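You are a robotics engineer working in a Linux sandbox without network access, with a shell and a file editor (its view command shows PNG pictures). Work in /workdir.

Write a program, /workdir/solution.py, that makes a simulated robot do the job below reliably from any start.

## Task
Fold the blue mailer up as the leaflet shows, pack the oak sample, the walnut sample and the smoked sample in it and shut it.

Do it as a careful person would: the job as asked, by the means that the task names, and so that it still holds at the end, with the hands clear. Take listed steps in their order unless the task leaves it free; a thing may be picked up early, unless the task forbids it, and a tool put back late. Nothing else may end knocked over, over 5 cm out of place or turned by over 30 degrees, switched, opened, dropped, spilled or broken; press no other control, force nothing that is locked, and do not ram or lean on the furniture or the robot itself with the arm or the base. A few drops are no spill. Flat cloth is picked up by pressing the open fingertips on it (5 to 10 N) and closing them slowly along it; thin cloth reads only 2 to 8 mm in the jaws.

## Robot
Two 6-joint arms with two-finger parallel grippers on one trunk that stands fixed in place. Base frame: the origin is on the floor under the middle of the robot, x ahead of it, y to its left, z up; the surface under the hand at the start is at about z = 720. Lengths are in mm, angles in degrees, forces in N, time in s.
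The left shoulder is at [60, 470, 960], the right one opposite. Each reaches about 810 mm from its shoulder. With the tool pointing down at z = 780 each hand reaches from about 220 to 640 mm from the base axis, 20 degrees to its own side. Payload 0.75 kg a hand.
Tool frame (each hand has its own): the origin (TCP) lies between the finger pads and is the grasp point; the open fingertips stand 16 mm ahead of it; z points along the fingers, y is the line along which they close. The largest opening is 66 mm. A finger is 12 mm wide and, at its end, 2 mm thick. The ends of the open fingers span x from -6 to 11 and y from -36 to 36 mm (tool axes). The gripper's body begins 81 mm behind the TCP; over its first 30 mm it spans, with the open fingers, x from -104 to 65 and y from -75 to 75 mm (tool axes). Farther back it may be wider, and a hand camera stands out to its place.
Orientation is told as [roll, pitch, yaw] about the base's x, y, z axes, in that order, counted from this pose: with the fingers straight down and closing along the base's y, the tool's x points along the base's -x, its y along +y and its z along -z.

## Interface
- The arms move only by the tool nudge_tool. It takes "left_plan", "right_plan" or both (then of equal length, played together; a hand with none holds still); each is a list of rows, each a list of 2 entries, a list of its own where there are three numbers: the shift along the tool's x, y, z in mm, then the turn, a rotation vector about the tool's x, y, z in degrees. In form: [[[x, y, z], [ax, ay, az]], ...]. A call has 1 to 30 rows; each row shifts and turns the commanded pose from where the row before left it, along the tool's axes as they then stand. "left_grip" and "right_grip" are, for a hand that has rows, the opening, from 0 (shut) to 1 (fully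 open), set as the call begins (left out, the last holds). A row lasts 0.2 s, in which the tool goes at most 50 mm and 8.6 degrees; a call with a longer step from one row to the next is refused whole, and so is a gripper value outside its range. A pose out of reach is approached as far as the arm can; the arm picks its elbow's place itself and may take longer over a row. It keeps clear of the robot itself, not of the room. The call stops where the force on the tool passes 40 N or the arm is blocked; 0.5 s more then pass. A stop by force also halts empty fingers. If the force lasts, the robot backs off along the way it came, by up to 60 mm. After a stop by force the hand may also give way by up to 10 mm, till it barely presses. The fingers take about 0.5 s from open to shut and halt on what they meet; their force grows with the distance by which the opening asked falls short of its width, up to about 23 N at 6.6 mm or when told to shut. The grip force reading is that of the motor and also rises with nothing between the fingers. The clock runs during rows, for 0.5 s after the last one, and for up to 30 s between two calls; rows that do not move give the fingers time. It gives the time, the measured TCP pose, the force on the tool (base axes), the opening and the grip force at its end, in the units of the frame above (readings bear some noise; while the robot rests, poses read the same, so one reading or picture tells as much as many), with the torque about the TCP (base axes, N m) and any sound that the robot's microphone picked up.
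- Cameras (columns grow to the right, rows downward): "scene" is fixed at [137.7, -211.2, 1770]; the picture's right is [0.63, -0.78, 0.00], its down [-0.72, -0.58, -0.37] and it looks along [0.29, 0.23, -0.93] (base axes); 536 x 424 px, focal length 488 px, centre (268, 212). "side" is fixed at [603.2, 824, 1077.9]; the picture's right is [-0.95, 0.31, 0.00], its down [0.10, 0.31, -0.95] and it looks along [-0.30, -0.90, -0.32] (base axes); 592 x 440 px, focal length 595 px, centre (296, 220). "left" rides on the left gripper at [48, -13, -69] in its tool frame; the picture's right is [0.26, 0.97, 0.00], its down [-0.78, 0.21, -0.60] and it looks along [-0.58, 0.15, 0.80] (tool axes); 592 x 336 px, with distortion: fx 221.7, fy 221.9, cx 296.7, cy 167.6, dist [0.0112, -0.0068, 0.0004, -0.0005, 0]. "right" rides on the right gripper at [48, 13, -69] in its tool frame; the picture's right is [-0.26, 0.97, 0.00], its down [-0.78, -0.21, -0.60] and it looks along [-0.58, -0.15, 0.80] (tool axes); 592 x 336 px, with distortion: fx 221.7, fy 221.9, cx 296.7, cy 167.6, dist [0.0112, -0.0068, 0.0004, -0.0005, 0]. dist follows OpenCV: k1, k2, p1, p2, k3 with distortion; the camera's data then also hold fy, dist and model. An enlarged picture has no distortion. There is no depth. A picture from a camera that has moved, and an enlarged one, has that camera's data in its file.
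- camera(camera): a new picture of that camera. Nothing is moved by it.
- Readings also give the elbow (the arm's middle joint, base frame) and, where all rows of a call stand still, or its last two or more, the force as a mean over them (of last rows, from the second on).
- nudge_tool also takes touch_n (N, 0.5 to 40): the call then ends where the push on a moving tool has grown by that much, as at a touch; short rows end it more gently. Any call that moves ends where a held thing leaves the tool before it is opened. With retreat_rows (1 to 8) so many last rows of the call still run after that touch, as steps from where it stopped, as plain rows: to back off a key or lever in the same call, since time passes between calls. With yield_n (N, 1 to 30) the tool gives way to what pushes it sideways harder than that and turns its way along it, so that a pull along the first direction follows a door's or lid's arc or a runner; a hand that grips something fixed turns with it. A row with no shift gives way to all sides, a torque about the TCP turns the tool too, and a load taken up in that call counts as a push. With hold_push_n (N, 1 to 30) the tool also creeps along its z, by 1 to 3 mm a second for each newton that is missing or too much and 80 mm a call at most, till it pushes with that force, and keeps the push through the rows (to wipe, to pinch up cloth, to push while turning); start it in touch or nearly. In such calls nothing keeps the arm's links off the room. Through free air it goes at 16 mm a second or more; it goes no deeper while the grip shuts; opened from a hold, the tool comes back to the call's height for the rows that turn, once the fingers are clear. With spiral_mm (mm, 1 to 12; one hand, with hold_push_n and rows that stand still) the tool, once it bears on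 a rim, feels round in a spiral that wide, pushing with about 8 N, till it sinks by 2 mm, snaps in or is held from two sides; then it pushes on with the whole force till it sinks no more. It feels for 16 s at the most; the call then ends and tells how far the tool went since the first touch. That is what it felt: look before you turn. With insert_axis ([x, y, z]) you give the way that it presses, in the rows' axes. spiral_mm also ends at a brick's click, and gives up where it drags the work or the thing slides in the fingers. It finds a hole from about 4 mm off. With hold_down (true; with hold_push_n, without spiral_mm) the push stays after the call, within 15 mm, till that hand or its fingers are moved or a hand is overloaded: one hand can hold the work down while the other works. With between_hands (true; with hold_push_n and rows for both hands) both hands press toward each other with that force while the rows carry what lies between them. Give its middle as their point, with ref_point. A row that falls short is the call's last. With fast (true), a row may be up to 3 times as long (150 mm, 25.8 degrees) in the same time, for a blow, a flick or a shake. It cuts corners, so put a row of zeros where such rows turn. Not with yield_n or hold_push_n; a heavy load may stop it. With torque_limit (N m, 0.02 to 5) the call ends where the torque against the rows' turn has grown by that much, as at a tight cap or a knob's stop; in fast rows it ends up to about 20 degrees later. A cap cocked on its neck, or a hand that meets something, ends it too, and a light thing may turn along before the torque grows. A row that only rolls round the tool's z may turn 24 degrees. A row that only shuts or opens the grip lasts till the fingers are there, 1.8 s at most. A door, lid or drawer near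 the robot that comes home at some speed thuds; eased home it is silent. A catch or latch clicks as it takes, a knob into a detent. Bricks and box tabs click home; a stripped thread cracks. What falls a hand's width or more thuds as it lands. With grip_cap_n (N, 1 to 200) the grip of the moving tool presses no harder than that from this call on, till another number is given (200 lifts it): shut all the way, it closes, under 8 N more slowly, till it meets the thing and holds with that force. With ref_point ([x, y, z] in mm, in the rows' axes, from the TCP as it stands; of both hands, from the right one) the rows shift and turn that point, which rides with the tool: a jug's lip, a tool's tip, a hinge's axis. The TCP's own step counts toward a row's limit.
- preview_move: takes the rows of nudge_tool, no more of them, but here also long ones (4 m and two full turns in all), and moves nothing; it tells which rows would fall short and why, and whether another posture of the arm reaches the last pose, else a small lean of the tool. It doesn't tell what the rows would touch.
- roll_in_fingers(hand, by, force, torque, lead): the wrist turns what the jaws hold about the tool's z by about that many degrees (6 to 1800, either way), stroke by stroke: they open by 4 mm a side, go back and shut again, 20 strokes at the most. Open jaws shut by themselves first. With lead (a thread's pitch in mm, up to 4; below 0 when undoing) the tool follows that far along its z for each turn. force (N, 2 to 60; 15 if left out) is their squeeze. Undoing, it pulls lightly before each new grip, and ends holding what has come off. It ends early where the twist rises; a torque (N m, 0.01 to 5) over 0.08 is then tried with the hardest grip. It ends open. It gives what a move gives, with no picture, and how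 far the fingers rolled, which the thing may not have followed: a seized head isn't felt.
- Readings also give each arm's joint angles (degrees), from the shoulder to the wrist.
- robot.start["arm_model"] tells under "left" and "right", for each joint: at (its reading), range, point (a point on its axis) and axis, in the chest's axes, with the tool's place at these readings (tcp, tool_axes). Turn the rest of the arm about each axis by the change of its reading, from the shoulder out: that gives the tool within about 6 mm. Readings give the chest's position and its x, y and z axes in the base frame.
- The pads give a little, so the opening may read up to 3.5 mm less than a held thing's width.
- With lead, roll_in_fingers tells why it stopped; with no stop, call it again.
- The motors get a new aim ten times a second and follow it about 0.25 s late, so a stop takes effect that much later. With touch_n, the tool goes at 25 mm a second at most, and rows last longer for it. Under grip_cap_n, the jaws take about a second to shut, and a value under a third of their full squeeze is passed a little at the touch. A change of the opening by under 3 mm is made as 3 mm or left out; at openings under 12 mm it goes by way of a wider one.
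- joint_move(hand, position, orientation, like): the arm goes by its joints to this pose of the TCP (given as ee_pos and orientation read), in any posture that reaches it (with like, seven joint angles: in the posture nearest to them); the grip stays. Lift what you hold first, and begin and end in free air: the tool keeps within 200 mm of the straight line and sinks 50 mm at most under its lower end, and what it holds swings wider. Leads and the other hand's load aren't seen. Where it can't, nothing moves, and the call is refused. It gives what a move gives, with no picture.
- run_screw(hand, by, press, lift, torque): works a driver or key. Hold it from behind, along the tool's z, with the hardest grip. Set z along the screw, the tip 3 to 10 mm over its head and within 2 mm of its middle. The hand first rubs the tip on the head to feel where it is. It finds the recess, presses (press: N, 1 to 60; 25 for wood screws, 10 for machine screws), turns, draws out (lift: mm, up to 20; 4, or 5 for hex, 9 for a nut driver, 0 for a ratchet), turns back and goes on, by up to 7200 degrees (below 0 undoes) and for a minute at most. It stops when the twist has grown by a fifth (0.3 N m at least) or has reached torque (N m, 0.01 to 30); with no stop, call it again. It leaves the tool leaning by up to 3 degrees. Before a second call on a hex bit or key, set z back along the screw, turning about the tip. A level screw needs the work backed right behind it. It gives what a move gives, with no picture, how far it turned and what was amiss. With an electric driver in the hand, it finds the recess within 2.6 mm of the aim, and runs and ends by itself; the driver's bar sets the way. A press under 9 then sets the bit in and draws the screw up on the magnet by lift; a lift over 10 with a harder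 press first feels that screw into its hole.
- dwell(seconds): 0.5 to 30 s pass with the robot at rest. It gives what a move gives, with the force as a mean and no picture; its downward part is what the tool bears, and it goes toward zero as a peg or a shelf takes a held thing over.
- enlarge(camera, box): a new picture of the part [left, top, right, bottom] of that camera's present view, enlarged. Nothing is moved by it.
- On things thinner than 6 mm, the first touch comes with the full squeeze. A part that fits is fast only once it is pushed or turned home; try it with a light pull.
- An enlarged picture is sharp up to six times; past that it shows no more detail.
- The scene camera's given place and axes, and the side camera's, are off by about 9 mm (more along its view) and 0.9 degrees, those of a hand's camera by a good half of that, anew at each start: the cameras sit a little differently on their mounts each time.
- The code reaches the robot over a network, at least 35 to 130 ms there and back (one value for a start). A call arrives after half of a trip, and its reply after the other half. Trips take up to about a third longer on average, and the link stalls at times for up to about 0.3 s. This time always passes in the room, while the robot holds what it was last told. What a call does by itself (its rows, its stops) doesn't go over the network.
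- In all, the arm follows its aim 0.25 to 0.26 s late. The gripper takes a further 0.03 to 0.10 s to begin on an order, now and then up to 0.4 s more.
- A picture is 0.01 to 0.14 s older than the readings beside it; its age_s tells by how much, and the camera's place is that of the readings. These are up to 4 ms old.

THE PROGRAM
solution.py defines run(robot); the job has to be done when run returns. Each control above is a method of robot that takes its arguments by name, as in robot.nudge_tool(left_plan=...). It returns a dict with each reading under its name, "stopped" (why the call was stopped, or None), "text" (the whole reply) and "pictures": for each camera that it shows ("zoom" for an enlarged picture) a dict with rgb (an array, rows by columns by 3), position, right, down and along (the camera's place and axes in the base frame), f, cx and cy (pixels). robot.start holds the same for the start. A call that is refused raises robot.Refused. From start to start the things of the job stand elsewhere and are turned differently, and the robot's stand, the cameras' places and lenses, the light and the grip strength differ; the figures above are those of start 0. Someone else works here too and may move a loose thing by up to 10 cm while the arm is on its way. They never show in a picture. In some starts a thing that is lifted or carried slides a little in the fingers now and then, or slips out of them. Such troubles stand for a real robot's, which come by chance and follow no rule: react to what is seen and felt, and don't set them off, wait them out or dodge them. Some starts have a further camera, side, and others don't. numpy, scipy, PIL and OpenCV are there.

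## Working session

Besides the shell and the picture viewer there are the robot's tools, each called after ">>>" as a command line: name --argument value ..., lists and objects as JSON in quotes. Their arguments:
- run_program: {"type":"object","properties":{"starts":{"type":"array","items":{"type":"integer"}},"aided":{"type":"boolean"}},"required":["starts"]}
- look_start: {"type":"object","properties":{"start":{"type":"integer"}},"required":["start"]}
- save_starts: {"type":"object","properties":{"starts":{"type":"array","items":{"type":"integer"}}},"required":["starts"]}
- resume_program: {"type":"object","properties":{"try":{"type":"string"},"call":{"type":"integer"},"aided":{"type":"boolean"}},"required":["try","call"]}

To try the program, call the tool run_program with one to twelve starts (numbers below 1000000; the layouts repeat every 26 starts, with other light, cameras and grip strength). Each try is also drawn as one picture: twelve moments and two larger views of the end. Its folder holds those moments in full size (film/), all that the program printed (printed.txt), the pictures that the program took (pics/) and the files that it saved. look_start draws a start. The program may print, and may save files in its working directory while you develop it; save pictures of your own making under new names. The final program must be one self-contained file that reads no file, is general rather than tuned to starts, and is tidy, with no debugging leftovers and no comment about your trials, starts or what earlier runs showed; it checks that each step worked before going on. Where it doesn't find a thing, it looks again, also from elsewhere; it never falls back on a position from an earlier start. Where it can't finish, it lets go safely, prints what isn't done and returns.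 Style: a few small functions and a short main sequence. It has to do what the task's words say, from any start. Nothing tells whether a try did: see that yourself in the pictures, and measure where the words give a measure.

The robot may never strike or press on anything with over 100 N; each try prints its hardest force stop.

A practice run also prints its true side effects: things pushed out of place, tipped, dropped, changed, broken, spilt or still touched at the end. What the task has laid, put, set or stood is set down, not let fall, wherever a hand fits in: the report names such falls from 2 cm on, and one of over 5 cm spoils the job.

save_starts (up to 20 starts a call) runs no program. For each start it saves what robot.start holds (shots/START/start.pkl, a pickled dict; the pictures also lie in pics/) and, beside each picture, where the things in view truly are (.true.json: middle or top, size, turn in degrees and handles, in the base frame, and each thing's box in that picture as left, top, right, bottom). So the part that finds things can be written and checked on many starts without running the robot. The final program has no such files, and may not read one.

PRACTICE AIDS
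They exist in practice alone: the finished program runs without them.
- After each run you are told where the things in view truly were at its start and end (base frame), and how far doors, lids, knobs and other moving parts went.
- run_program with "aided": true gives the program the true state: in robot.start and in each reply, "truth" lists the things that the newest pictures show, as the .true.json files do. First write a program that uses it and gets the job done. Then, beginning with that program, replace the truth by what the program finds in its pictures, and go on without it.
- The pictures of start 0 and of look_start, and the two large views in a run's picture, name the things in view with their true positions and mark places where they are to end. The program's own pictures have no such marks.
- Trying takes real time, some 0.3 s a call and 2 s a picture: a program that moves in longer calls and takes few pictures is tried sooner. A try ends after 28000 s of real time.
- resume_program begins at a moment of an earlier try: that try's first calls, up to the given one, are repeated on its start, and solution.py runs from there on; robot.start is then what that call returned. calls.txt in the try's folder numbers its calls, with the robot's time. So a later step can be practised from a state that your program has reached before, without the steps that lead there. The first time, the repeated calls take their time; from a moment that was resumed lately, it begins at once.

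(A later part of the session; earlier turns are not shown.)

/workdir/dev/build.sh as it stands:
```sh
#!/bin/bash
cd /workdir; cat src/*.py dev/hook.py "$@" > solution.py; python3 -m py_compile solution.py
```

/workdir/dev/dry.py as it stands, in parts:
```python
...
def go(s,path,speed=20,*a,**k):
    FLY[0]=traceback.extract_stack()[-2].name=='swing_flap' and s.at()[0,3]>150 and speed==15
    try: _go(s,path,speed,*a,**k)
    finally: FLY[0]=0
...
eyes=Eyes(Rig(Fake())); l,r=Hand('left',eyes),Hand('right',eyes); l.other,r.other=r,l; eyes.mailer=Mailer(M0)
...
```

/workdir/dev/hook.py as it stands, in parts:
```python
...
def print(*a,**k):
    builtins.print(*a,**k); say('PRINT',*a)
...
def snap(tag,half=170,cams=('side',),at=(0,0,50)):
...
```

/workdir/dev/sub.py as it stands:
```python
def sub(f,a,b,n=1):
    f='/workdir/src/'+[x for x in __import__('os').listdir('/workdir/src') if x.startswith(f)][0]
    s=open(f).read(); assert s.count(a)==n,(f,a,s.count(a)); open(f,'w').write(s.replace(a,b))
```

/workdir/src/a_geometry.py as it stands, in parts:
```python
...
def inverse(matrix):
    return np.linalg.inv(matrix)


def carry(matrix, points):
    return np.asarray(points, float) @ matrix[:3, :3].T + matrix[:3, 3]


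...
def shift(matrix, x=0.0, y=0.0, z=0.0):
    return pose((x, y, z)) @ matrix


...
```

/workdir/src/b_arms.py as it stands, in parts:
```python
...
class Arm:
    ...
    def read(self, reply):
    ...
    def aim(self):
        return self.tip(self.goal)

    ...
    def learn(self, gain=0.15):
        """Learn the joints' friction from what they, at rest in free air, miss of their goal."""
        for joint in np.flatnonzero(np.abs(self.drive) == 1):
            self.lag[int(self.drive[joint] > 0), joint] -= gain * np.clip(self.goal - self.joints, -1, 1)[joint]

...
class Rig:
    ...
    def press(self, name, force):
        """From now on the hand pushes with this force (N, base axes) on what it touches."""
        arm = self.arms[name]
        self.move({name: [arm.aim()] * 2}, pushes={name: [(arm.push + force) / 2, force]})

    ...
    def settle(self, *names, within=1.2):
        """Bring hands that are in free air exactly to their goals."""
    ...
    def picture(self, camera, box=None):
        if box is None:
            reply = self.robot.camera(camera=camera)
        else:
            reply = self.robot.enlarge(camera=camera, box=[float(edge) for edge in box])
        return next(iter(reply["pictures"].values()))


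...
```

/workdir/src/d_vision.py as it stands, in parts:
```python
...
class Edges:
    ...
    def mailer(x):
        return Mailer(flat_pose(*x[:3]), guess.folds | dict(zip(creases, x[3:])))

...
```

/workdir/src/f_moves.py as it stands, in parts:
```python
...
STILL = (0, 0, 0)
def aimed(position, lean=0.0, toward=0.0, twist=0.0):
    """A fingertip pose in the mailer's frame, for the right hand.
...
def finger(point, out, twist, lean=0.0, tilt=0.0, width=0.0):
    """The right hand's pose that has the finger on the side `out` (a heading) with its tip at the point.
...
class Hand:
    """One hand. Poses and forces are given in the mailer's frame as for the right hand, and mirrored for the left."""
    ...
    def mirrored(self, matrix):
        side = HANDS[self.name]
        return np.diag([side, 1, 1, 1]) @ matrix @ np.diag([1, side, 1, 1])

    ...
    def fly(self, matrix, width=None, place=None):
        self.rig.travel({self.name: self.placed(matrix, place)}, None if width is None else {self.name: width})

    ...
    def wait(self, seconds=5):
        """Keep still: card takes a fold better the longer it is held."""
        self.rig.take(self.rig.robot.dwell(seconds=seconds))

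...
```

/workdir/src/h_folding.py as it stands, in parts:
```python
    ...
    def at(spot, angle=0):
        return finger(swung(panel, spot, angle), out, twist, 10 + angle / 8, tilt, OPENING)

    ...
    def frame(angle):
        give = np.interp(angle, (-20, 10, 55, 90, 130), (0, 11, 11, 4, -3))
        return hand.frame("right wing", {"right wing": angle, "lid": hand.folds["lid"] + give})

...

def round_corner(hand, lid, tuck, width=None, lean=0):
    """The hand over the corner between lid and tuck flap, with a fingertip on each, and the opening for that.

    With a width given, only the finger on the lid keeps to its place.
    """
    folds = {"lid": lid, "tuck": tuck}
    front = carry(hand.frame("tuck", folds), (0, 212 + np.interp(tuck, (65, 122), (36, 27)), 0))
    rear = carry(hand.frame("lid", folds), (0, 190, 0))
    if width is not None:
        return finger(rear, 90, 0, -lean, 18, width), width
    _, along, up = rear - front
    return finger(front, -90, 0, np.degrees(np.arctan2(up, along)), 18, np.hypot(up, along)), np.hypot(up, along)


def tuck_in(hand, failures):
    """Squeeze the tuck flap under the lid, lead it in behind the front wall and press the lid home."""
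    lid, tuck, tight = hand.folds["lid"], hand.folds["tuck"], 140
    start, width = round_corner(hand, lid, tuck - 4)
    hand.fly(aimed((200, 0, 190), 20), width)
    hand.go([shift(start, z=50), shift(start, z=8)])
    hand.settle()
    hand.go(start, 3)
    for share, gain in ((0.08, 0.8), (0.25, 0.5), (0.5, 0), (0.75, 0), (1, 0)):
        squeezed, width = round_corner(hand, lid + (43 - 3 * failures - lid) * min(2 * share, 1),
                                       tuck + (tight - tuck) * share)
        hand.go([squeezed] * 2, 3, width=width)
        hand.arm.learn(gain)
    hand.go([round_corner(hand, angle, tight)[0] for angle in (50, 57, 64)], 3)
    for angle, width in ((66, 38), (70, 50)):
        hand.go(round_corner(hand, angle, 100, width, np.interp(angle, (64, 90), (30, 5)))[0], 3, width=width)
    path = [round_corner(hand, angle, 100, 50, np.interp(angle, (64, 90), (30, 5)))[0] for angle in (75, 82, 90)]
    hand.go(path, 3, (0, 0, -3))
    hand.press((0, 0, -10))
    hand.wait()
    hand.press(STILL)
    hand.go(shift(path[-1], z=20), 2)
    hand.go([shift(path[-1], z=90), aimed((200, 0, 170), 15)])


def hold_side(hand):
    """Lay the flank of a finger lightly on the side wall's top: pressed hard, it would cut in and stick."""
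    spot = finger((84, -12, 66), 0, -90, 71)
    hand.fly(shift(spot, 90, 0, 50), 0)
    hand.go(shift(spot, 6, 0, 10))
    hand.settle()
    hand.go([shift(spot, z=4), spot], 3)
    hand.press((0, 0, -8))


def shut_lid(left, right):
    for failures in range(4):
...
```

```bash
cd /workdir
cat > dev/s1.py <<'E'
exec(open('/workdir/dev/sub.py').read())
s=open('/workdir/src/h_folding.py').read()
a=s.index('def round_corner'); b=s.index('def hold_side')
s=s[:a]+'''def round_corner(hand, lid, tuck):
    """The hand over the corner between lid and tuck flap, with a fingertip on each, and the opening for that."""
    folds = {"lid": lid, "tuck": tuck}
    front = carry(hand.frame("tuck", folds), (-10, 245, 0))
    _, along, up = carry(hand.frame("lid", folds), (-10, 186, 0)) - front
    return finger(front, -90, 0, np.degrees(np.arctan2(up, along)), 22, np.hypot(up, along)), np.hypot(up, along)


def lead_tuck(hand, failures):
    """Bend the tuck flap under the lid till it meets the wings, and lead it in behind the front wall."""
    def inward(lid, tuck, force):
        return force * hand.frame("tuck", {"lid": lid, "tuck": tuck})[:3, 2]

    rest, tight, force = np.array([hand.folds["lid"], hand.folds["tuck"]]), 112, 3 + 0.5 * failures
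    start, width = round_corner(hand, *rest - (0, 4))
    hand.fly(aimed((200, 0, 190), 20), width)
    hand.go([shift(start, z=50), shift(start, z=8)])
    hand.settle()
    hand.go(start, 3)
    for share, gain in ((0.1, 0.8), (0.3, 0.5), (0.55, 0), (0.8, 0), (1, 0)):
        folds = rest + ((42, tight) - rest) * share
        squeezed, width = round_corner(hand, *folds)
        hand.go([squeezed] * 2, 3, inward(*folds, force * share ** 2), width)
        hand.arm.learn(gain)
    angles = (50, 58, 66)
    hand.go([round_corner(hand, lid, tight)[0] for lid in angles], 3, [inward(lid, tight, force) for lid in angles])


def tuck_in(hand, failures):
    """Lead the tuck flap in, and press the lid home with the finger that lies on it."""
    def on_lid(angle, width):
        spot = carry(hand.frame("lid", {"lid": angle}), (-10, 186, 0))
        return finger(spot, 90, 0, np.interp(angle, (66, 90), (-32, -5)), 22, width)

    lead_tuck(hand, failures)
    for angle, width in ((68, 38), (71, 46), (75, 56)):
        hand.go(on_lid(angle, width), 3, STILL, width)
    hand.go([on_lid(82, 56), on_lid(90, 56)], 3, (0, 0, -3))
    hand.press((0, 0, -10))
    hand.wait()
    hand.press(STILL)
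    hand.go(shift(on_lid(90, 56), z=20), 2)
    hand.go([shift(on_lid(90, 56), z=90), aimed((200, 0, 170), 15)])


'''+s[b:]
s=s.replace('hand.press((0, 0, -8))\n\n\ndef shut_lid','hand.press((0, 0, -10))\n\n\ndef shut_lid')
open('/workdir/src/h_folding.py','w').write(s)
E
python3 dev/s1.py; python3 dev/dry.py 10 10 11 | sed -n '/== 11/,$p' | grep -v "card"
cat > dev/lidhook.py <<'E'
_go=Hand.go
def _go2(self,*a,**k):
    _go(self,*a,**k)
    f=traceback.extract_stack()[-2]
    if f.name in('tuck_in','lead_tuck') and self.at()[2,3]<140:
        arm=self.arm; self.rig.picture('scene',[200,150,330,250]) if 0 else 0
        e=(self.at()-self.mirrored(inverse(self.eyes.mailer.place)@arm.aim()))[:3,3]
        o=_out; globals()['_out']=open('/dev/null','w'); snap('t',100,at=(0,-20,85)); globals()['_out']=o
        t=_S['spy'].truth; m=t['blue mailer']
        builtins.print('[w%.0f v%.0f z%.0f x%.0f/%.0f L%.0f T%.0f]'%(arm.width,e[1],e[2],m['centre'][0],m['yaw'],t['blue mailer lid']['now'],t['blue mailer tuck flap']['now']),end=' ',file=_out,flush=True)
Hand.go=_go2
E
cat > dev/x.py <<'E'
SNAP=False
RESUME=(59,758,56)
E
dev/build.sh dev/lidhook.py dev/x.py
```

```text
== 11 shutting the lid 199s 57
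end 304s 95
```

```bash
cd /workdir && ls && cat dev/x.py && wc -l src/*.py && cat dev/lid.sh && cat dev/lidhook.py
```

```text
__pycache__
dev
pics
runs
shots
solution.py
src
start0
SNAP=False
RESUME=(59,758,56)
  106 src/a_geometry.py
  243 src/b_arms.py
   94 src/c_card.py
  341 src/d_vision.py
  105 src/e_eyes.py
  240 src/f_moves.py
  192 src/g_samples.py
  505 src/h_folding.py
   31 src/i_main.py
 1857 total
sed -n '/step 11/,$p' runs/$1/log.txt | cut -c1-260 | sed -E 's/ +/ /g; s/ ([bf]w|[lr][bf]e|[lr]iw?|[lr]ow?|[lr]t|front|back|rwt)=[0-9]*//g'
_go=Hand.go
def _go2(self,*a,**k):
    _go(self,*a,**k)
    f=traceback.extract_stack()[-2]
    if f.name in('tuck_in','lead_tuck') and self.at()[2,3]<140:
        arm=self.arm; self.rig.picture('scene',[200,150,330,250]) if 0 else 0
        e=(self.at()-self.mirrored(inverse(self.eyes.mailer.place)@arm.aim()))[:3,3]
        o=_out; globals()['_out']=open('/dev/null','w'); snap('t',100,at=(0,-20,85)); globals()['_out']=o
        t=_S['spy'].truth; m=t['blue mailer']
        builtins.print('[w%.0f v%.0f z%.0f x%.0f/%.0f L%.0f T%.0f]'%(arm.width,e[1],e[2],m['centre'][0],m['yaw'],t['blue mailer lid']['now'],t['blue mailer tuck flap']['now']),end=' ',file=_out,flush=True)
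Hand.go=_go2
```

```bash
cd /workdir && cat src/h_folding.py
```

```text
# ---------------------------------------------------------------- holding the mailer

def hold_down(hand, spot, push, width):
    """Press the card on the table with the fingertips."""
    hand.fly(shift(spot, z=90), width)
    hand.go(shift(spot, z=9), 30)
    hand.settle()
    hand.go(spot, 3)
    hand.press((0, 0, push[2]))
    hand.press(push)


def let_up(hand):
    hand.press(STILL)
    hand.go(shift(hand.at(), z=6), 6)
    hand.back_off(30, 100)
    hand.home()


def stands_at(mailer, station):
    distance, angle = gap(mailer.place, station)
    return distance < 10 and angle < 2.5


def drag(hands, station, spot):
    """Drag the blank to a station, with a fingertip of each hand on it."""
    def tips(place, height=0.0):
        return {hand.name: pose(hand.placed(aimed((*spot, 5.5 + height)), place)[:3, 3],
                                hand.placed(aimed(STILL, 25), BENCH)[:3, :3]) for hand in hands}

    rig, start, down = hands[0].rig, hands[0].eyes.mailer.place, np.array([0, 0, -5.0])
    marks = [tips(between(start, station, share)) for share in np.linspace(0, 1, 9)]
    paths = {name: np.array([mark[name] for mark in marks]) for name in HANDS}
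    leads = {name: [down + 3 * unit(step) for step in np.diff(path[:, :3, 3], axis=0)] for name, path in paths.items()}
    rig.travel(tips(start, 70), dict.fromkeys(HANDS, 0))
    rig.move(tips(start, 8))
    rig.settle(*HANDS, within=2)
    rig.move(marks[0], 3)
    rig.move({name: path[[0, *range(9), -1, -1]] for name, path in paths.items()}, 8,
             pushes={name: [down, lead[0], *lead, lead[-1], down] for name, lead in leads.items()})
    rig.move({name: [path[-1], shift(path[-1], z=70)] for name, path in paths.items()}, 15,
             pushes=dict.fromkeys(HANDS, STILL))
    hands[0].eyes.mailer.place = station
    both_fly(hands, HOME)


def slide(left, right, station):
    """Slide the blank to a station, with the fingertips as far apart as the robot's stand lets them be."""
    eyes = left.eyes
    right.look()
    for _ in range(5):
        if not stands_at(eyes.mailer, station):
            spots = [(u, v) for u, v in ((170, 10), (130, 25), (110, 75), (100, 150))
                     if carry(eyes.mailer.place, [(u, v, 0), (-u, v, 0)])[:, 0].min() > 285]
            drag((left, right), station, (spots + [(100, 165)])[0])
            right.look()
    if not stands_at(eyes.mailer, station):
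        raise Trouble("the blank does not slide to its place")


def pinch_wall(hand, way_in, width, force):
    """Take the front wall between the fingers, bring the box to the bench and press it down there."""
    hand.fly(way_in[0], width)
    hand.go(way_in[1:-1])
    hand.settle()
    hand.go(way_in[-1], 8)
    hand.grip(0, 5)
    if not stands_at(hand.eyes.mailer, BENCH):
        hand.eyes.mailer.place = BENCH
        hand.go(way_in[-1], 6)
    hand.press((0, 0, -force))


def unpinch_wall(hand, way_in):
    hand.press(STILL)
    hand.grip(24, 3)
    hand.go(way_in[-2::-1])
    hand.home()


UPRIGHT_PINCH = [aimed((150, -60, 130), 18, 0, -180), aimed((56, -51.5, 90), 18, 0, -180),
                 aimed((46, -51.5, 36), 18, 0, -180)]
LEANING_PINCH = [aimed(spot, 37) for spot in ((176, -61.5, 99), (76, -51.5, 89), (59, -51.5, 75), (46, -51.5, 49))]


def hold_front(hand):
    pinch_wall(hand, UPRIGHT_PINCH, 62, 10)
    hand.folds["front"] = 90.0
    hand.other.look()


def release_front(hand):
    unpinch_wall(hand, UPRIGHT_PINCH)


# ---------------------------------------------------------------- the front and back walls

def catch_edge(hand, panel, point, out, twist, tilt, push, lift):
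    """Give a crease its first set: the edge sticks to a finger that pushes against it, and is lifted.

    The finger ends just over the table under the edge. Gives the point of the edge that it took.
    """
    def at(spot, angle=0):
        return finger(swung(panel, spot, angle), out, twist, 10 + angle / 8, tilt, OPENING)

    outward, edge, top = heading(out), np.array([*point, 0.0]), 40
    hand.fly(at(edge + 7 * outward + (0, 0, 70)), OPENING)
    hand.go(at(edge + 7 * outward + (0, 0, 7)))
    hand.settle()
    hand.go(at(edge + 7 * outward), 3)
    hand.press((0, 0, -4))
    edge[2] = np.clip((hand.at() - at(edge))[2, 3], -4, 4)
    hand.go(at(edge), 1, (0, 0, -2) - push * outward)

    def grab(angle):
        force = (0, 0, lift * min(angle / 10, 1)) - push * outward
        return swung(panel, edge + force, angle) - swung(panel, edge, angle)

    hand.sweep(partial(at, edge), 0, top, 4, grab, 7)
    hand.sweep(partial(at, edge), top, 15, 5, lambda angle: -0.8 * push * outward * (angle - 15) / (top - 15))
    hand.go([at(edge + 14 * outward, 15), at(edge + 14 * outward + (0, 0, 1.8))], 5)
    hand.go(at(edge - 5 * outward + (0, 0, 1.8)), 4)
    return edge


def arc_push(side, force):
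    """The push that folds the front (side -1) or the back (side 1) wall, which grows downward past upright."""
    return lambda angle: (0, -side * force * sin(angle), force * cos(angle) - np.interp(angle, (130, 152), (0, 6)))


def lift_back(hand, failures):
    edge = catch_edge(hand, "back", (92, 200.8), 71, -19, 20, 4 + failures % 3, 1.2 + 0.3 * (failures % 3))

    def under(angle):
        deeper = min(angle, 60) / 6
        return finger(swung("back", edge + (deeper - 2, -7 - deeper, 0), angle), 71, -19, 10, 20 + angle / 10, OPENING)

    hand.sweep(under, 1, 92, 10, arc_push(1, 1.6))
    hand.wait()
    hand.sweep(under, 92, 35)
    hand.go([shift(under(35), 70, 0, 10), shift(under(35), 100, -100, 40)])


def lift_front(hand, failures):
    edge = catch_edge(hand, "front", (22, -112.8), -90, 0, 24, 9 + failures % 3, 3.5)

    def under(angle):
        deeper = min(angle, 60) / 6
        return finger(swung("front", edge + (3.5 * deeper, 5 + deeper, -1), angle), -90, 0, 10, 24 + deeper, OPENING)

    hand.sweep(under, 2, 105, 10, arc_push(-1, 3))
    hand.wait()
    hand.sweep(under, 105, 45)
    hand.go(shift(under(45), 30, -4, 70))


def crease_front(hand, failures):
    """Fold the front wall far over, so that it springs back to upright."""
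    def behind(angle):
        radius = np.interp(angle, (60, 85, 100, 140), (47, 55, 55, 47))
        return finger(swung("front", (-25, -51.5 - radius, -0.7), angle), -90, 0, 10, 20, 40)

    start, top = min(hand.folds["front"] - 30, 55), 147 + failures ** 2
    entry = shift(behind(start), y=-8)
    hand.fly(shift(entry, 20, 0, 70), 40)
    hand.go([shift(entry, z=45), entry], 15)
    hand.sweep(behind, start, 128, 10, arc_push(-1, 3))
    hand.sweep(behind, 128, top, 0.8, arc_push(-1, 3), 6)
    hand.wait(6)
    hand.sweep(behind, top, 66)
    hand.go(shift(behind(66), 30, 0, 70))


def behind_back(angle, across=95, radius=128, lean=10, width=0):
    """A finger behind the back wall or what hangs on it, by default the wing."""
    return finger(swung("back", (across, 51.5 + radius, -1), angle), 90, 0, lean,
                  np.interp(across, (70, 95), (10, 25)), width)


def push_back(hand, start, top, width=0):
    """Get a finger behind the wing and fold the back wall with it."""
    behind = partial(behind_back, width=width)
    hand.fly(shift(behind(start), x=80), width)
    hand.go(behind(start), 10)
    hand.sweep(behind, start, top, 12, arc_push(1, 1.5))


def leave_back(hand, top, end, width=0):
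    behind = partial(behind_back, width=width)
    hand.sweep(behind, top, end, 12)
    hand.go(shift(behind(end), x=80))


def crease_back(hand, failures):
    """Fold the back wall far over, so that it springs back to upright."""
    if hand.folds["back"] < 68:
        push_back(hand, hand.folds["back"] - 10, 130, 50)
        hand.wait(3)
        leave_back(hand, 130, 58, 50)
    top, push, low = 150 + 3 * failures, arc_push(1, 3), partial(behind_back, across=62, radius=48, lean=25)
    push_back(hand, 55, 130)
    hand.go([behind_back(132, 70, 110, 20), low(132)], 8, [arc_push(1, 1.5)(130), push(130)])
    hand.sweep(low, 132, top, 0.8, push, 6)
    hand.insist(push(top), 14)
    hand.wait(6)
    hand.go([low(132), behind_back(130, 70, 110, 20), behind_back(130)], 8, STILL)
    leave_back(hand, 130, 70)


def right_back(hand, failures):
    """Stand the back wall up again, as far as its ears let it go."""
    push_back(hand, min(hand.folds["back"] - 16, 62), 98)
    hand.wait(2 + 3 * failures)
    leave_back(hand, 98, 70)


def fold_wall(left, right, station, hold, action, expected, least):
    """Work on a wall with the right hand, while the left holds the blank down, till the wall rests folded."""
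    wall = next(iter(expected))
    for failures in range(6):
        slide(left, right, station)
        if left.attempt(hold_down, *hold):
            right.look()
            right.attempt(action, failures)
            let_up(left)
        right.look(expected)
        if right.folds[wall] >= least:
            return
    raise Trouble(f"the {wall} wall rests at {right.folds[wall]:.0f} degrees")


def raise_back(left, right):
    fold_wall(left, right, NEAR, (aimed((0, -20, 5), 30), (0, 0, -12), 60), lift_back, {"back": 45}, 28)


def raise_front(left, right):
    fold_wall(left, right, FAR, (aimed((-8, 26, 5.5), 40), (0, -4, -16), 36), lift_front, {"front": 58}, 40)


def crease_walls(left, right):
    fold_wall(left, right, FAR, (aimed((180, 8, 5), 35), (0, -2, -15), 60), crease_front,
              {"front": 90, "left front ear": -25, "right front ear": -25}, 83)
    fold_wall(left, right, BENCH, (aimed((185, 0, 5), 30), (0, 0, -14), 60), crease_back,
              {"back": 88, "front": 82, "left back ear": -25, "right back ear": -25}, 83)


# ---------------------------------------------------------------- ears and side walls

def swing_flap(hand, pose_at, push_at, start, top, most):
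    """Fold an ear or a wing far in with the shut fingers, so that it springs back to square."""
    hand.fly(pose_at(start) @ pose((0, 0, -110)), 0)
    hand.go(pose_at(start), 15)
    hand.sweep(pose_at, start, top, 6, push_at)
    hand.insist(push_at(top), most)
    hand.wait()
    hand.sweep(pose_at, top, 70)
    hand.go(shift(pose_at(70), 80, 0, 15), 15)


def fold_ear(hand, wall):
    ear, side = f"right {wall} ear", 1 if wall == "back" else -1

    def behind(angle):
        twist = np.interp(angle, (-60, 60, 150), (15, -22, -30) if side > 0 else (0, -5, 2))
        out = np.interp(angle, (-40, 20), (1, 0))
        return aimed(carry(hand.frame(ear, {ear: angle}), (117 + 8 * out, side * (67.5 + 12 * out), -5)),
                     48, twist, twist)

    def swing_ear(hand, failures):
        start, top = min(hand.folds[f"{hand.name} {wall} ear"], -15) - 28, (153 if side > 0 else 158) + 3 * failures
        swing_flap(hand, behind, lambda angle: 1.5 * hand.frame(ear, {ear: angle})[:3, 2], start, top, 3 + failures)

    hand.fold(swing_ear, {f"{hand.name} {wall} ear": 88, wall: hand.folds[wall]}, 80)


def fold_ears(left, right):
    for hand in (right, left):
        hand.other.look()
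        hold_front(hand.other)
        fold_ear(hand, "back")
        fold_ear(hand, "front")
        if hand is right:
            release_front(left)


def raise_side(hand, failures):
    """While the other hand lifts the mailer a little, get a finger under the side flap, and stand the flap up."""
    def under(angle, off=-2):
        lean, depth = np.interp(angle, (0, 90), (35, 25)), np.interp(angle, (0, 30, 70), (9, 10, 20))
        spot = swung("right outer", (215, -12, 0), angle) + (off - depth * sin(lean), 0, -depth * cos(lean))
        return finger(spot, 0, -90, lean, 0, OPENING)

    holder, held = hand.other, hand.other.arm.aim()
    hand.fly(shift(under(5, 18), z=80), OPENING)
    holder.press(STILL)
    hand.rig.move({holder.name: shift(held, z=20 + 4 * failures)}, 4)
    hand.go(shift(under(5, 18), z=8))
    hand.settle()
    hand.go([under(5, 18), under(5)], 4)
    hand.go(under(9), 4, (-1, 0, 1))
    hand.rig.move({holder.name: held}, 4)
    holder.press((0, 0, -10))
    hand.sweep(under, 9, 90, 10, lambda angle: (-1.5, 0, 1.2 * cos(angle)))
    hand.wait(2)
    hand.sweep(lambda angle: under(angle, 0), 90, 42)
    hand.go([shift(under(42, 0), 30, 0, 20), aimed((240, -20, 150), 5)])


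def astride(across, height, width, lean=0):
    """The open hand over a side wall, with its inner finger's tip at a point."""
    return finger((across, -6, height), 180, 90, -lean, -12, width)


def roll_side(hand):
    """Push the side wall upright and roll its inner half over the ears, till the hand is astride the wall."""
    def rolled(angle):
        return astride(85 - 38 * sin(angle) + 4 * cos(angle), 63 + 38 * cos(angle) + 4 * sin(angle), 60, 12)

    hand.fly(astride(215, 150, 60, 5), 60)
    hand.go(astride(210, 60, 60, 12))
    hand.go([astride(*spot, 60, 12) for spot in ((165, 78), (140, 95), (110, 105), (94, 103))], 8, (-1, 0, 0))
    hand.go([rolled(angle) for angle in (15, 30, 45, 60, 75)], 6, (-1.5, 0, -2))
    release_front(hand.other)
    hand.go([rolled(90), astride(43, 48, 60, 8), astride(42, 35, 60)], 4, (0, 0, -2))


def latch_side(hand):
    """Squeeze the two halves of the wall together and slide down them, till the tab is in its slot."""
    for width, height in ((48, 33), (38, 24), (30, 17)):
        hand.go(astride(90 - width, height, width), 4, (0, 0, -3), width)
    for depth in (13, 10, 8, 8):
        hand.go(astride(64, depth, 26), 4, (0, 0, -4), 26)
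        hand.insist((0, 0, -1), 14)
        hand.press(STILL)
        hand.go(astride(85, depth, 0), 3, width=0)
        hand.grip(0, 3)
        hand.grip(0, grip_cap_n=7)
        hand.go(astride(85, 4, 0), 1, (0, 0, -8))
        hand.press(STILL)
        hand.grip(26, 1, grip_cap_n=200)
        if "click" in hand.rig.heard:
            break
    hand.go(astride(52, 14, 62), 8, width=62)
    hand.go([astride(45, 30, 62), astride(40, 90, 62)], 10)
    hand.go(astride(190, 120, 62), 30)


def close_side(hand):
    roll_side(hand)
    latch_side(hand)


def fold_side(hand):
    """With the other hand on the front wall, make one side wall; that hand ends clear."""
    outer, top, inner = (f"{hand.name} {panel}" for panel in ("outer", "top", "inner"))
    for _ in range(3):
        hand.fold(right_back, {"back": 87}, 83)
        hand.fold(raise_side, {outer: 48}, 25)
        hand.rig.heard = ""
        hand.attempt(close_side)
        if hand.other.arm.width < 10:
            release_front(hand.other)
        if "click" in hand.rig.heard:
            hand.eyes.lock({outer: 90, top: 88, inner: 92, "front": 89.5,
                            f"{hand.name} front ear": 90, f"{hand.name} back ear": 90})
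            hand.look({"back": 89}, 8)
            return
        hand.look({outer: 60, top: 55, inner: 55}, 40)
        hold_front(hand.other)
    raise Trouble(f"the {hand.name} wall's tab does not catch")


def fold_sides(left, right):
    fold_side(left)
    hold_front(left)
    fold_side(right)


# ---------------------------------------------------------------- the lid

def bend_tuck(hand, failures):
    """Take the tuck flap by its end from the side and roll it over."""
    def pinched(angle):
        return hand.frame("tuck", {"tuck": angle}) @ pose((54, 248, 1.5), [(0, 0, -1), (1, 0, 0), (0, -1, 0)])

    start, top = hand.folds["tuck"], 140 + 4 * failures
    hand.fly(aimed((260, 0, 190), 15))
    hand.fly(shift(pinched(start), 110, 0, 30), 44)
    hand.go([shift(pinched(start), 70, 0, 8), pinched(start)], 15)
    hand.settle()
    hand.grip(0, 5)
    hand.sweep(pinched, start, top)
    hand.wait()
    hand.sweep(pinched, top, 72)
    hand.grip(20)
    hand.go([shift(pinched(72), 40), shift(pinched(72), 130, 0, 30)], 15)
    hand.fly(aimed((260, 0, 170), 25))


def swing_wing(hand, failures):
    def frame(angle):
        give = np.interp(angle, (-20, 10, 55, 90, 130), (0, 11, 11, 4, -3))
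        return hand.frame("right wing", {"right wing": angle, "lid": hand.folds["lid"] + give})

    def behind(angle):
        twist = np.interp(angle, (-30, 60, 150), (15, 0, -20))
        return aimed(carry(frame(angle), (np.interp(angle, (40, 110), (120, 115)), 159.4, -5)), 65, twist, twist)

    swing_flap(hand, behind, lambda angle: np.interp(angle, (-20, 10), (0, 3)) * frame(angle)[:3, 2], -40,
               153 + 2 * failures, 8)


def bend_flaps(left, right):
    right.look()
    right.fold(bend_tuck, {"tuck": 65, "lid": 0}, 52)
    for hand in (right, left):
        pinch_wall(hand.other, LEANING_PINCH, 26, 8)
        hand.look()
        hand.fold(swing_wing, {f"{hand.name} wing": 90, "lid": 0}, 84)
        unpinch_wall(hand.other, LEANING_PINCH)
        hand.look()


def crease_lid(hand, failures):
    """Push the lid over, with the tuck flap still outside, so that it stays half shut."""
    def behind(angle):
        return finger(carry(hand.frame("lid", {"lid": angle}), (0, 192, -2)), 90, 0,
                      np.interp(angle, (0, 60), (12, 0)), np.interp(angle, (0, 80), (36, 18)))

    start, top = hand.folds["lid"] - 14, 76 + 4 * failures
    hand.fly(aimed((200, 80, 170), 25), 0)
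    hand.go(behind(start))
    hand.sweep(behind, start, top, 5, lambda angle: (0, -2 * cos(angle), -2 * sin(angle) - 1), 6)
    hand.wait()
    hand.sweep(behind, top, 30, 6)
    hand.go([shift(behind(30), 10, 10, 40), aimed((200, 40, 190), 20)])


def round_corner(hand, lid, tuck):
    """The hand over the corner between lid and tuck flap, with a fingertip on each, and the opening for that."""
    folds = {"lid": lid, "tuck": tuck}
    front = carry(hand.frame("tuck", folds), (-10, 245, 0))
    _, along, up = carry(hand.frame("lid", folds), (-10, 186, 0)) - front
    return finger(front, -90, 0, np.degrees(np.arctan2(up, along)), 22, np.hypot(up, along)), np.hypot(up, along)


def lead_tuck(hand, failures):
    """Bend the tuck flap under the lid till it meets the wings, and lead it in behind the front wall."""
    def inward(lid, tuck, force):
        return force * hand.frame("tuck", {"lid": lid, "tuck": tuck})[:3, 2]

    rest, tight, force = np.array([hand.folds["lid"], hand.folds["tuck"]]), 112, 3 + 0.5 * failures
    start, width = round_corner(hand, *rest - (0, 4))
    hand.fly(aimed((200, 0, 190), 20), width)
    hand.go([shift(start, z=50), shift(start, z=8)])
    hand.settle()
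    hand.go(start, 3)
    for share, gain in ((0.1, 0.8), (0.3, 0.5), (0.55, 0), (0.8, 0), (1, 0)):
        folds = rest + ((42, tight) - rest) * share
        squeezed, width = round_corner(hand, *folds)
        hand.go([squeezed] * 2, 3, inward(*folds, force * share ** 2), width)
        hand.arm.learn(gain)
    angles = (50, 58, 66)
    hand.go([round_corner(hand, lid, tight)[0] for lid in angles], 3, [inward(lid, tight, force) for lid in angles])


def tuck_in(hand, failures):
    """Lead the tuck flap in, and press the lid home with the finger that lies on it."""
    def on_lid(angle, width):
        spot = carry(hand.frame("lid", {"lid": angle}), (-10, 186, 0))
        return finger(spot, 90, 0, np.interp(angle, (66, 90), (-32, -5)), 22, width)

    lead_tuck(hand, failures)
    for angle, width in ((68, 38), (71, 46), (75, 56)):
        hand.go(on_lid(angle, width), 3, STILL, width)
    hand.go([on_lid(82, 56), on_lid(90, 56)], 3, (0, 0, -3))
    hand.press((0, 0, -10))
    hand.wait()
    hand.press(STILL)
    hand.go(shift(on_lid(90, 56), z=20), 2)
    hand.go([shift(on_lid(90, 56), z=90), aimed((200, 0, 170), 15)])


def hold_side(hand):
    """Lay the flank of a finger lightly on the side wall's top: pressed hard, it would cut in and stick."""
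    spot = finger((84, -12, 66), 0, -90, 71)
    hand.fly(shift(spot, 90, 0, 50), 0)
    hand.go(shift(spot, 6, 0, 10))
    hand.settle()
    hand.go([shift(spot, z=4), spot], 3)
    hand.press((0, 0, -10))


def shut_lid(left, right):
    for failures in range(4):
        hold_side(left)
        right.look()
        right.fold(crease_lid, {"lid": 45, "tuck": right.folds["tuck"]}, 33)
        right.attempt(tuck_in, failures)
        let_up(left)
        right.look({"lid": 90, "tuck": 88})
        if right.folds["lid"] >= 83:
            return
    raise Trouble("the lid does not stay shut")
```

>>> resume_program --try "059_start56" --call 758 --aided true

```text
start 56: the program ran to its end; ended at 1826 s after 71 calls; force stops 0; side effects: none; picture: runs/067_start56/film.png
truly, at the start (base frame, mm): blue mailer middle [311.0, -6.0, 721.0], turned -100.0 degrees; oak sample middle [375.0, 255.0, 728.0], turned 140.0 degrees; blue mailer inside top [315.0, -6.0, 723.0], turned -100.0 degrees; walnut sample middle [494.0, 227.0, 728.0], turned 91.0 degrees; smoked sample middle [617.0, -228.0, 728.0], turned -7.0 degrees; blue mailer left inner wall middle [344.0, 177.0, 721.0], turned to -0.0 degrees (shut 90.0, open 0.0); blue mailer left wall top middle [338.0, 145.0, 721.0], turned to -0.0 degrees (shut 90.0, open 0.0); six-sided core middle [458.0, 485.0, 798.0], turned -90.0 degrees; steel collar middle [373.0, 420.0, 725.0], turned 180.0 degrees; blue mailer left outer wall middle [332.0, 111.0, 721.0], turned to -0.0 degrees (shut 90.0, open 0.0); blue mailer left back ear middle [409.0, 86.0, 721.0], turned to 0.0 degrees (shut 90.0, open 0.0); brass wing nut middle [298.0, 418.0, 730.0], turned -20.0 degrees; blue mailer left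 lid wing middle [489.0, 63.0, 721.0], turned to 0.0 degrees (shut 90.0, open 0.0); blue mailer left front ear middle [251.0, 114.0, 721.0], turned to -0.0 degrees (shut 90.0, open 0.0); peg block middle [458.0, 485.0, 740.0], turned -90.0 degrees; end disc middle [373.0, 490.0, 726.0], turned -180.0 degrees
truly, at the end (base frame, mm): blue mailer middle [369.0, -3.0, 721.0], turned -92.0 degrees; smoked sample middle [372.0, -5.0, 747.0], turned 0.0 degrees; blue mailer right wall top middle [366.0, -88.0, 783.0], turned to 81.1 degrees (shut 90.0, open 0.0); blue mailer left wall top middle [371.0, 82.0, 782.0], turned to 93.1 degrees (shut 90.0, open 0.0); blue mailer right outer wall middle [366.0, -92.0, 752.0], turned to 89.6 degrees (shut 90.0, open 0.0); blue mailer left outer wall middle [371.0, 85.0, 752.0], turned to 89.6 degrees (shut 90.0, open 0.0); blue mailer right front ear middle [337.0, -87.0, 751.0], turned to 89.5 degrees (shut 90.0, open 0.0); blue mailer right inner wall middle [366.0, -85.0, 754.0], turned to 98.1 degrees (shut 90.0, open 0.0); blue mailer right lid wing middle [368.0, -80.0, 758.0], turned to 90.0 degrees (shut 90.0, open 0.0); blue mailer left inner wall middle [371.0, 78.0, 752.0], turned to 86.2 degrees (shut 90.0, open 0.0); blue mailer left lid wing middle [372.0, 74.0, 758.0], turned to 89.8 degrees (shut 90.0, open 0.0); steel collar middle [373.0, 420.0, 725.0], turned 180.0 degrees; brass wing nut middle [298.0, 418.0, 730.0], turned -20.0 degrees; six-sided core middle [458.0, 485.0, 798.0], turned -90.0 degrees; blue mailer lid middle [369.0, -3.0, 780.0], turned to 91.4 degrees (shut 90.0, open 0.0); end disc middle [373.0, 490.0, 726.0], turned -180.0 degrees
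truly, parts that move: blue mailer left inner wall turns from 90 (shut) to 0 (open) degrees: -0 at the start, -0 to 98 on the way, 86.2 at the end; blue mailer left wall top turns from 90 (shut) to 0 (open) degrees: -0 at the start, -0 to 93.1 on the way, 93.1 at the end; blue mailer left outer wall turns from 90 (shut) to 0 (open) degrees: -0 at the start, -0 to 89.6 on the way, 89.6 at the end; blue mailer left back ear turns from 90 (shut) to 0 (open) degrees: 0 at the start, 0 to 0 on the way, 0 at the end; blue mailer left lid wing turns from 90 (shut) to 0 (open) degrees: 0 at the start, 0 to 89.9 on the way, 89.8 at the end; blue mailer left front ear turns from 90 (shut) to 0 (open) degrees: -0 at the start, -0 to 89.5 on the way, 89.4 at the end; blue mailer right lid wing turns from 90 (shut) to 0 (open) degrees: 90.1 at the start, 90 to 90.1 on the way, 90 at the end; blue mailer right wall top turns from 90 (shut) to 0 (open) degrees: 80.8 at the start, 80.8 to 81.1 on the way, 81.1 at the end
The mailer is folded, packed and shut.
```

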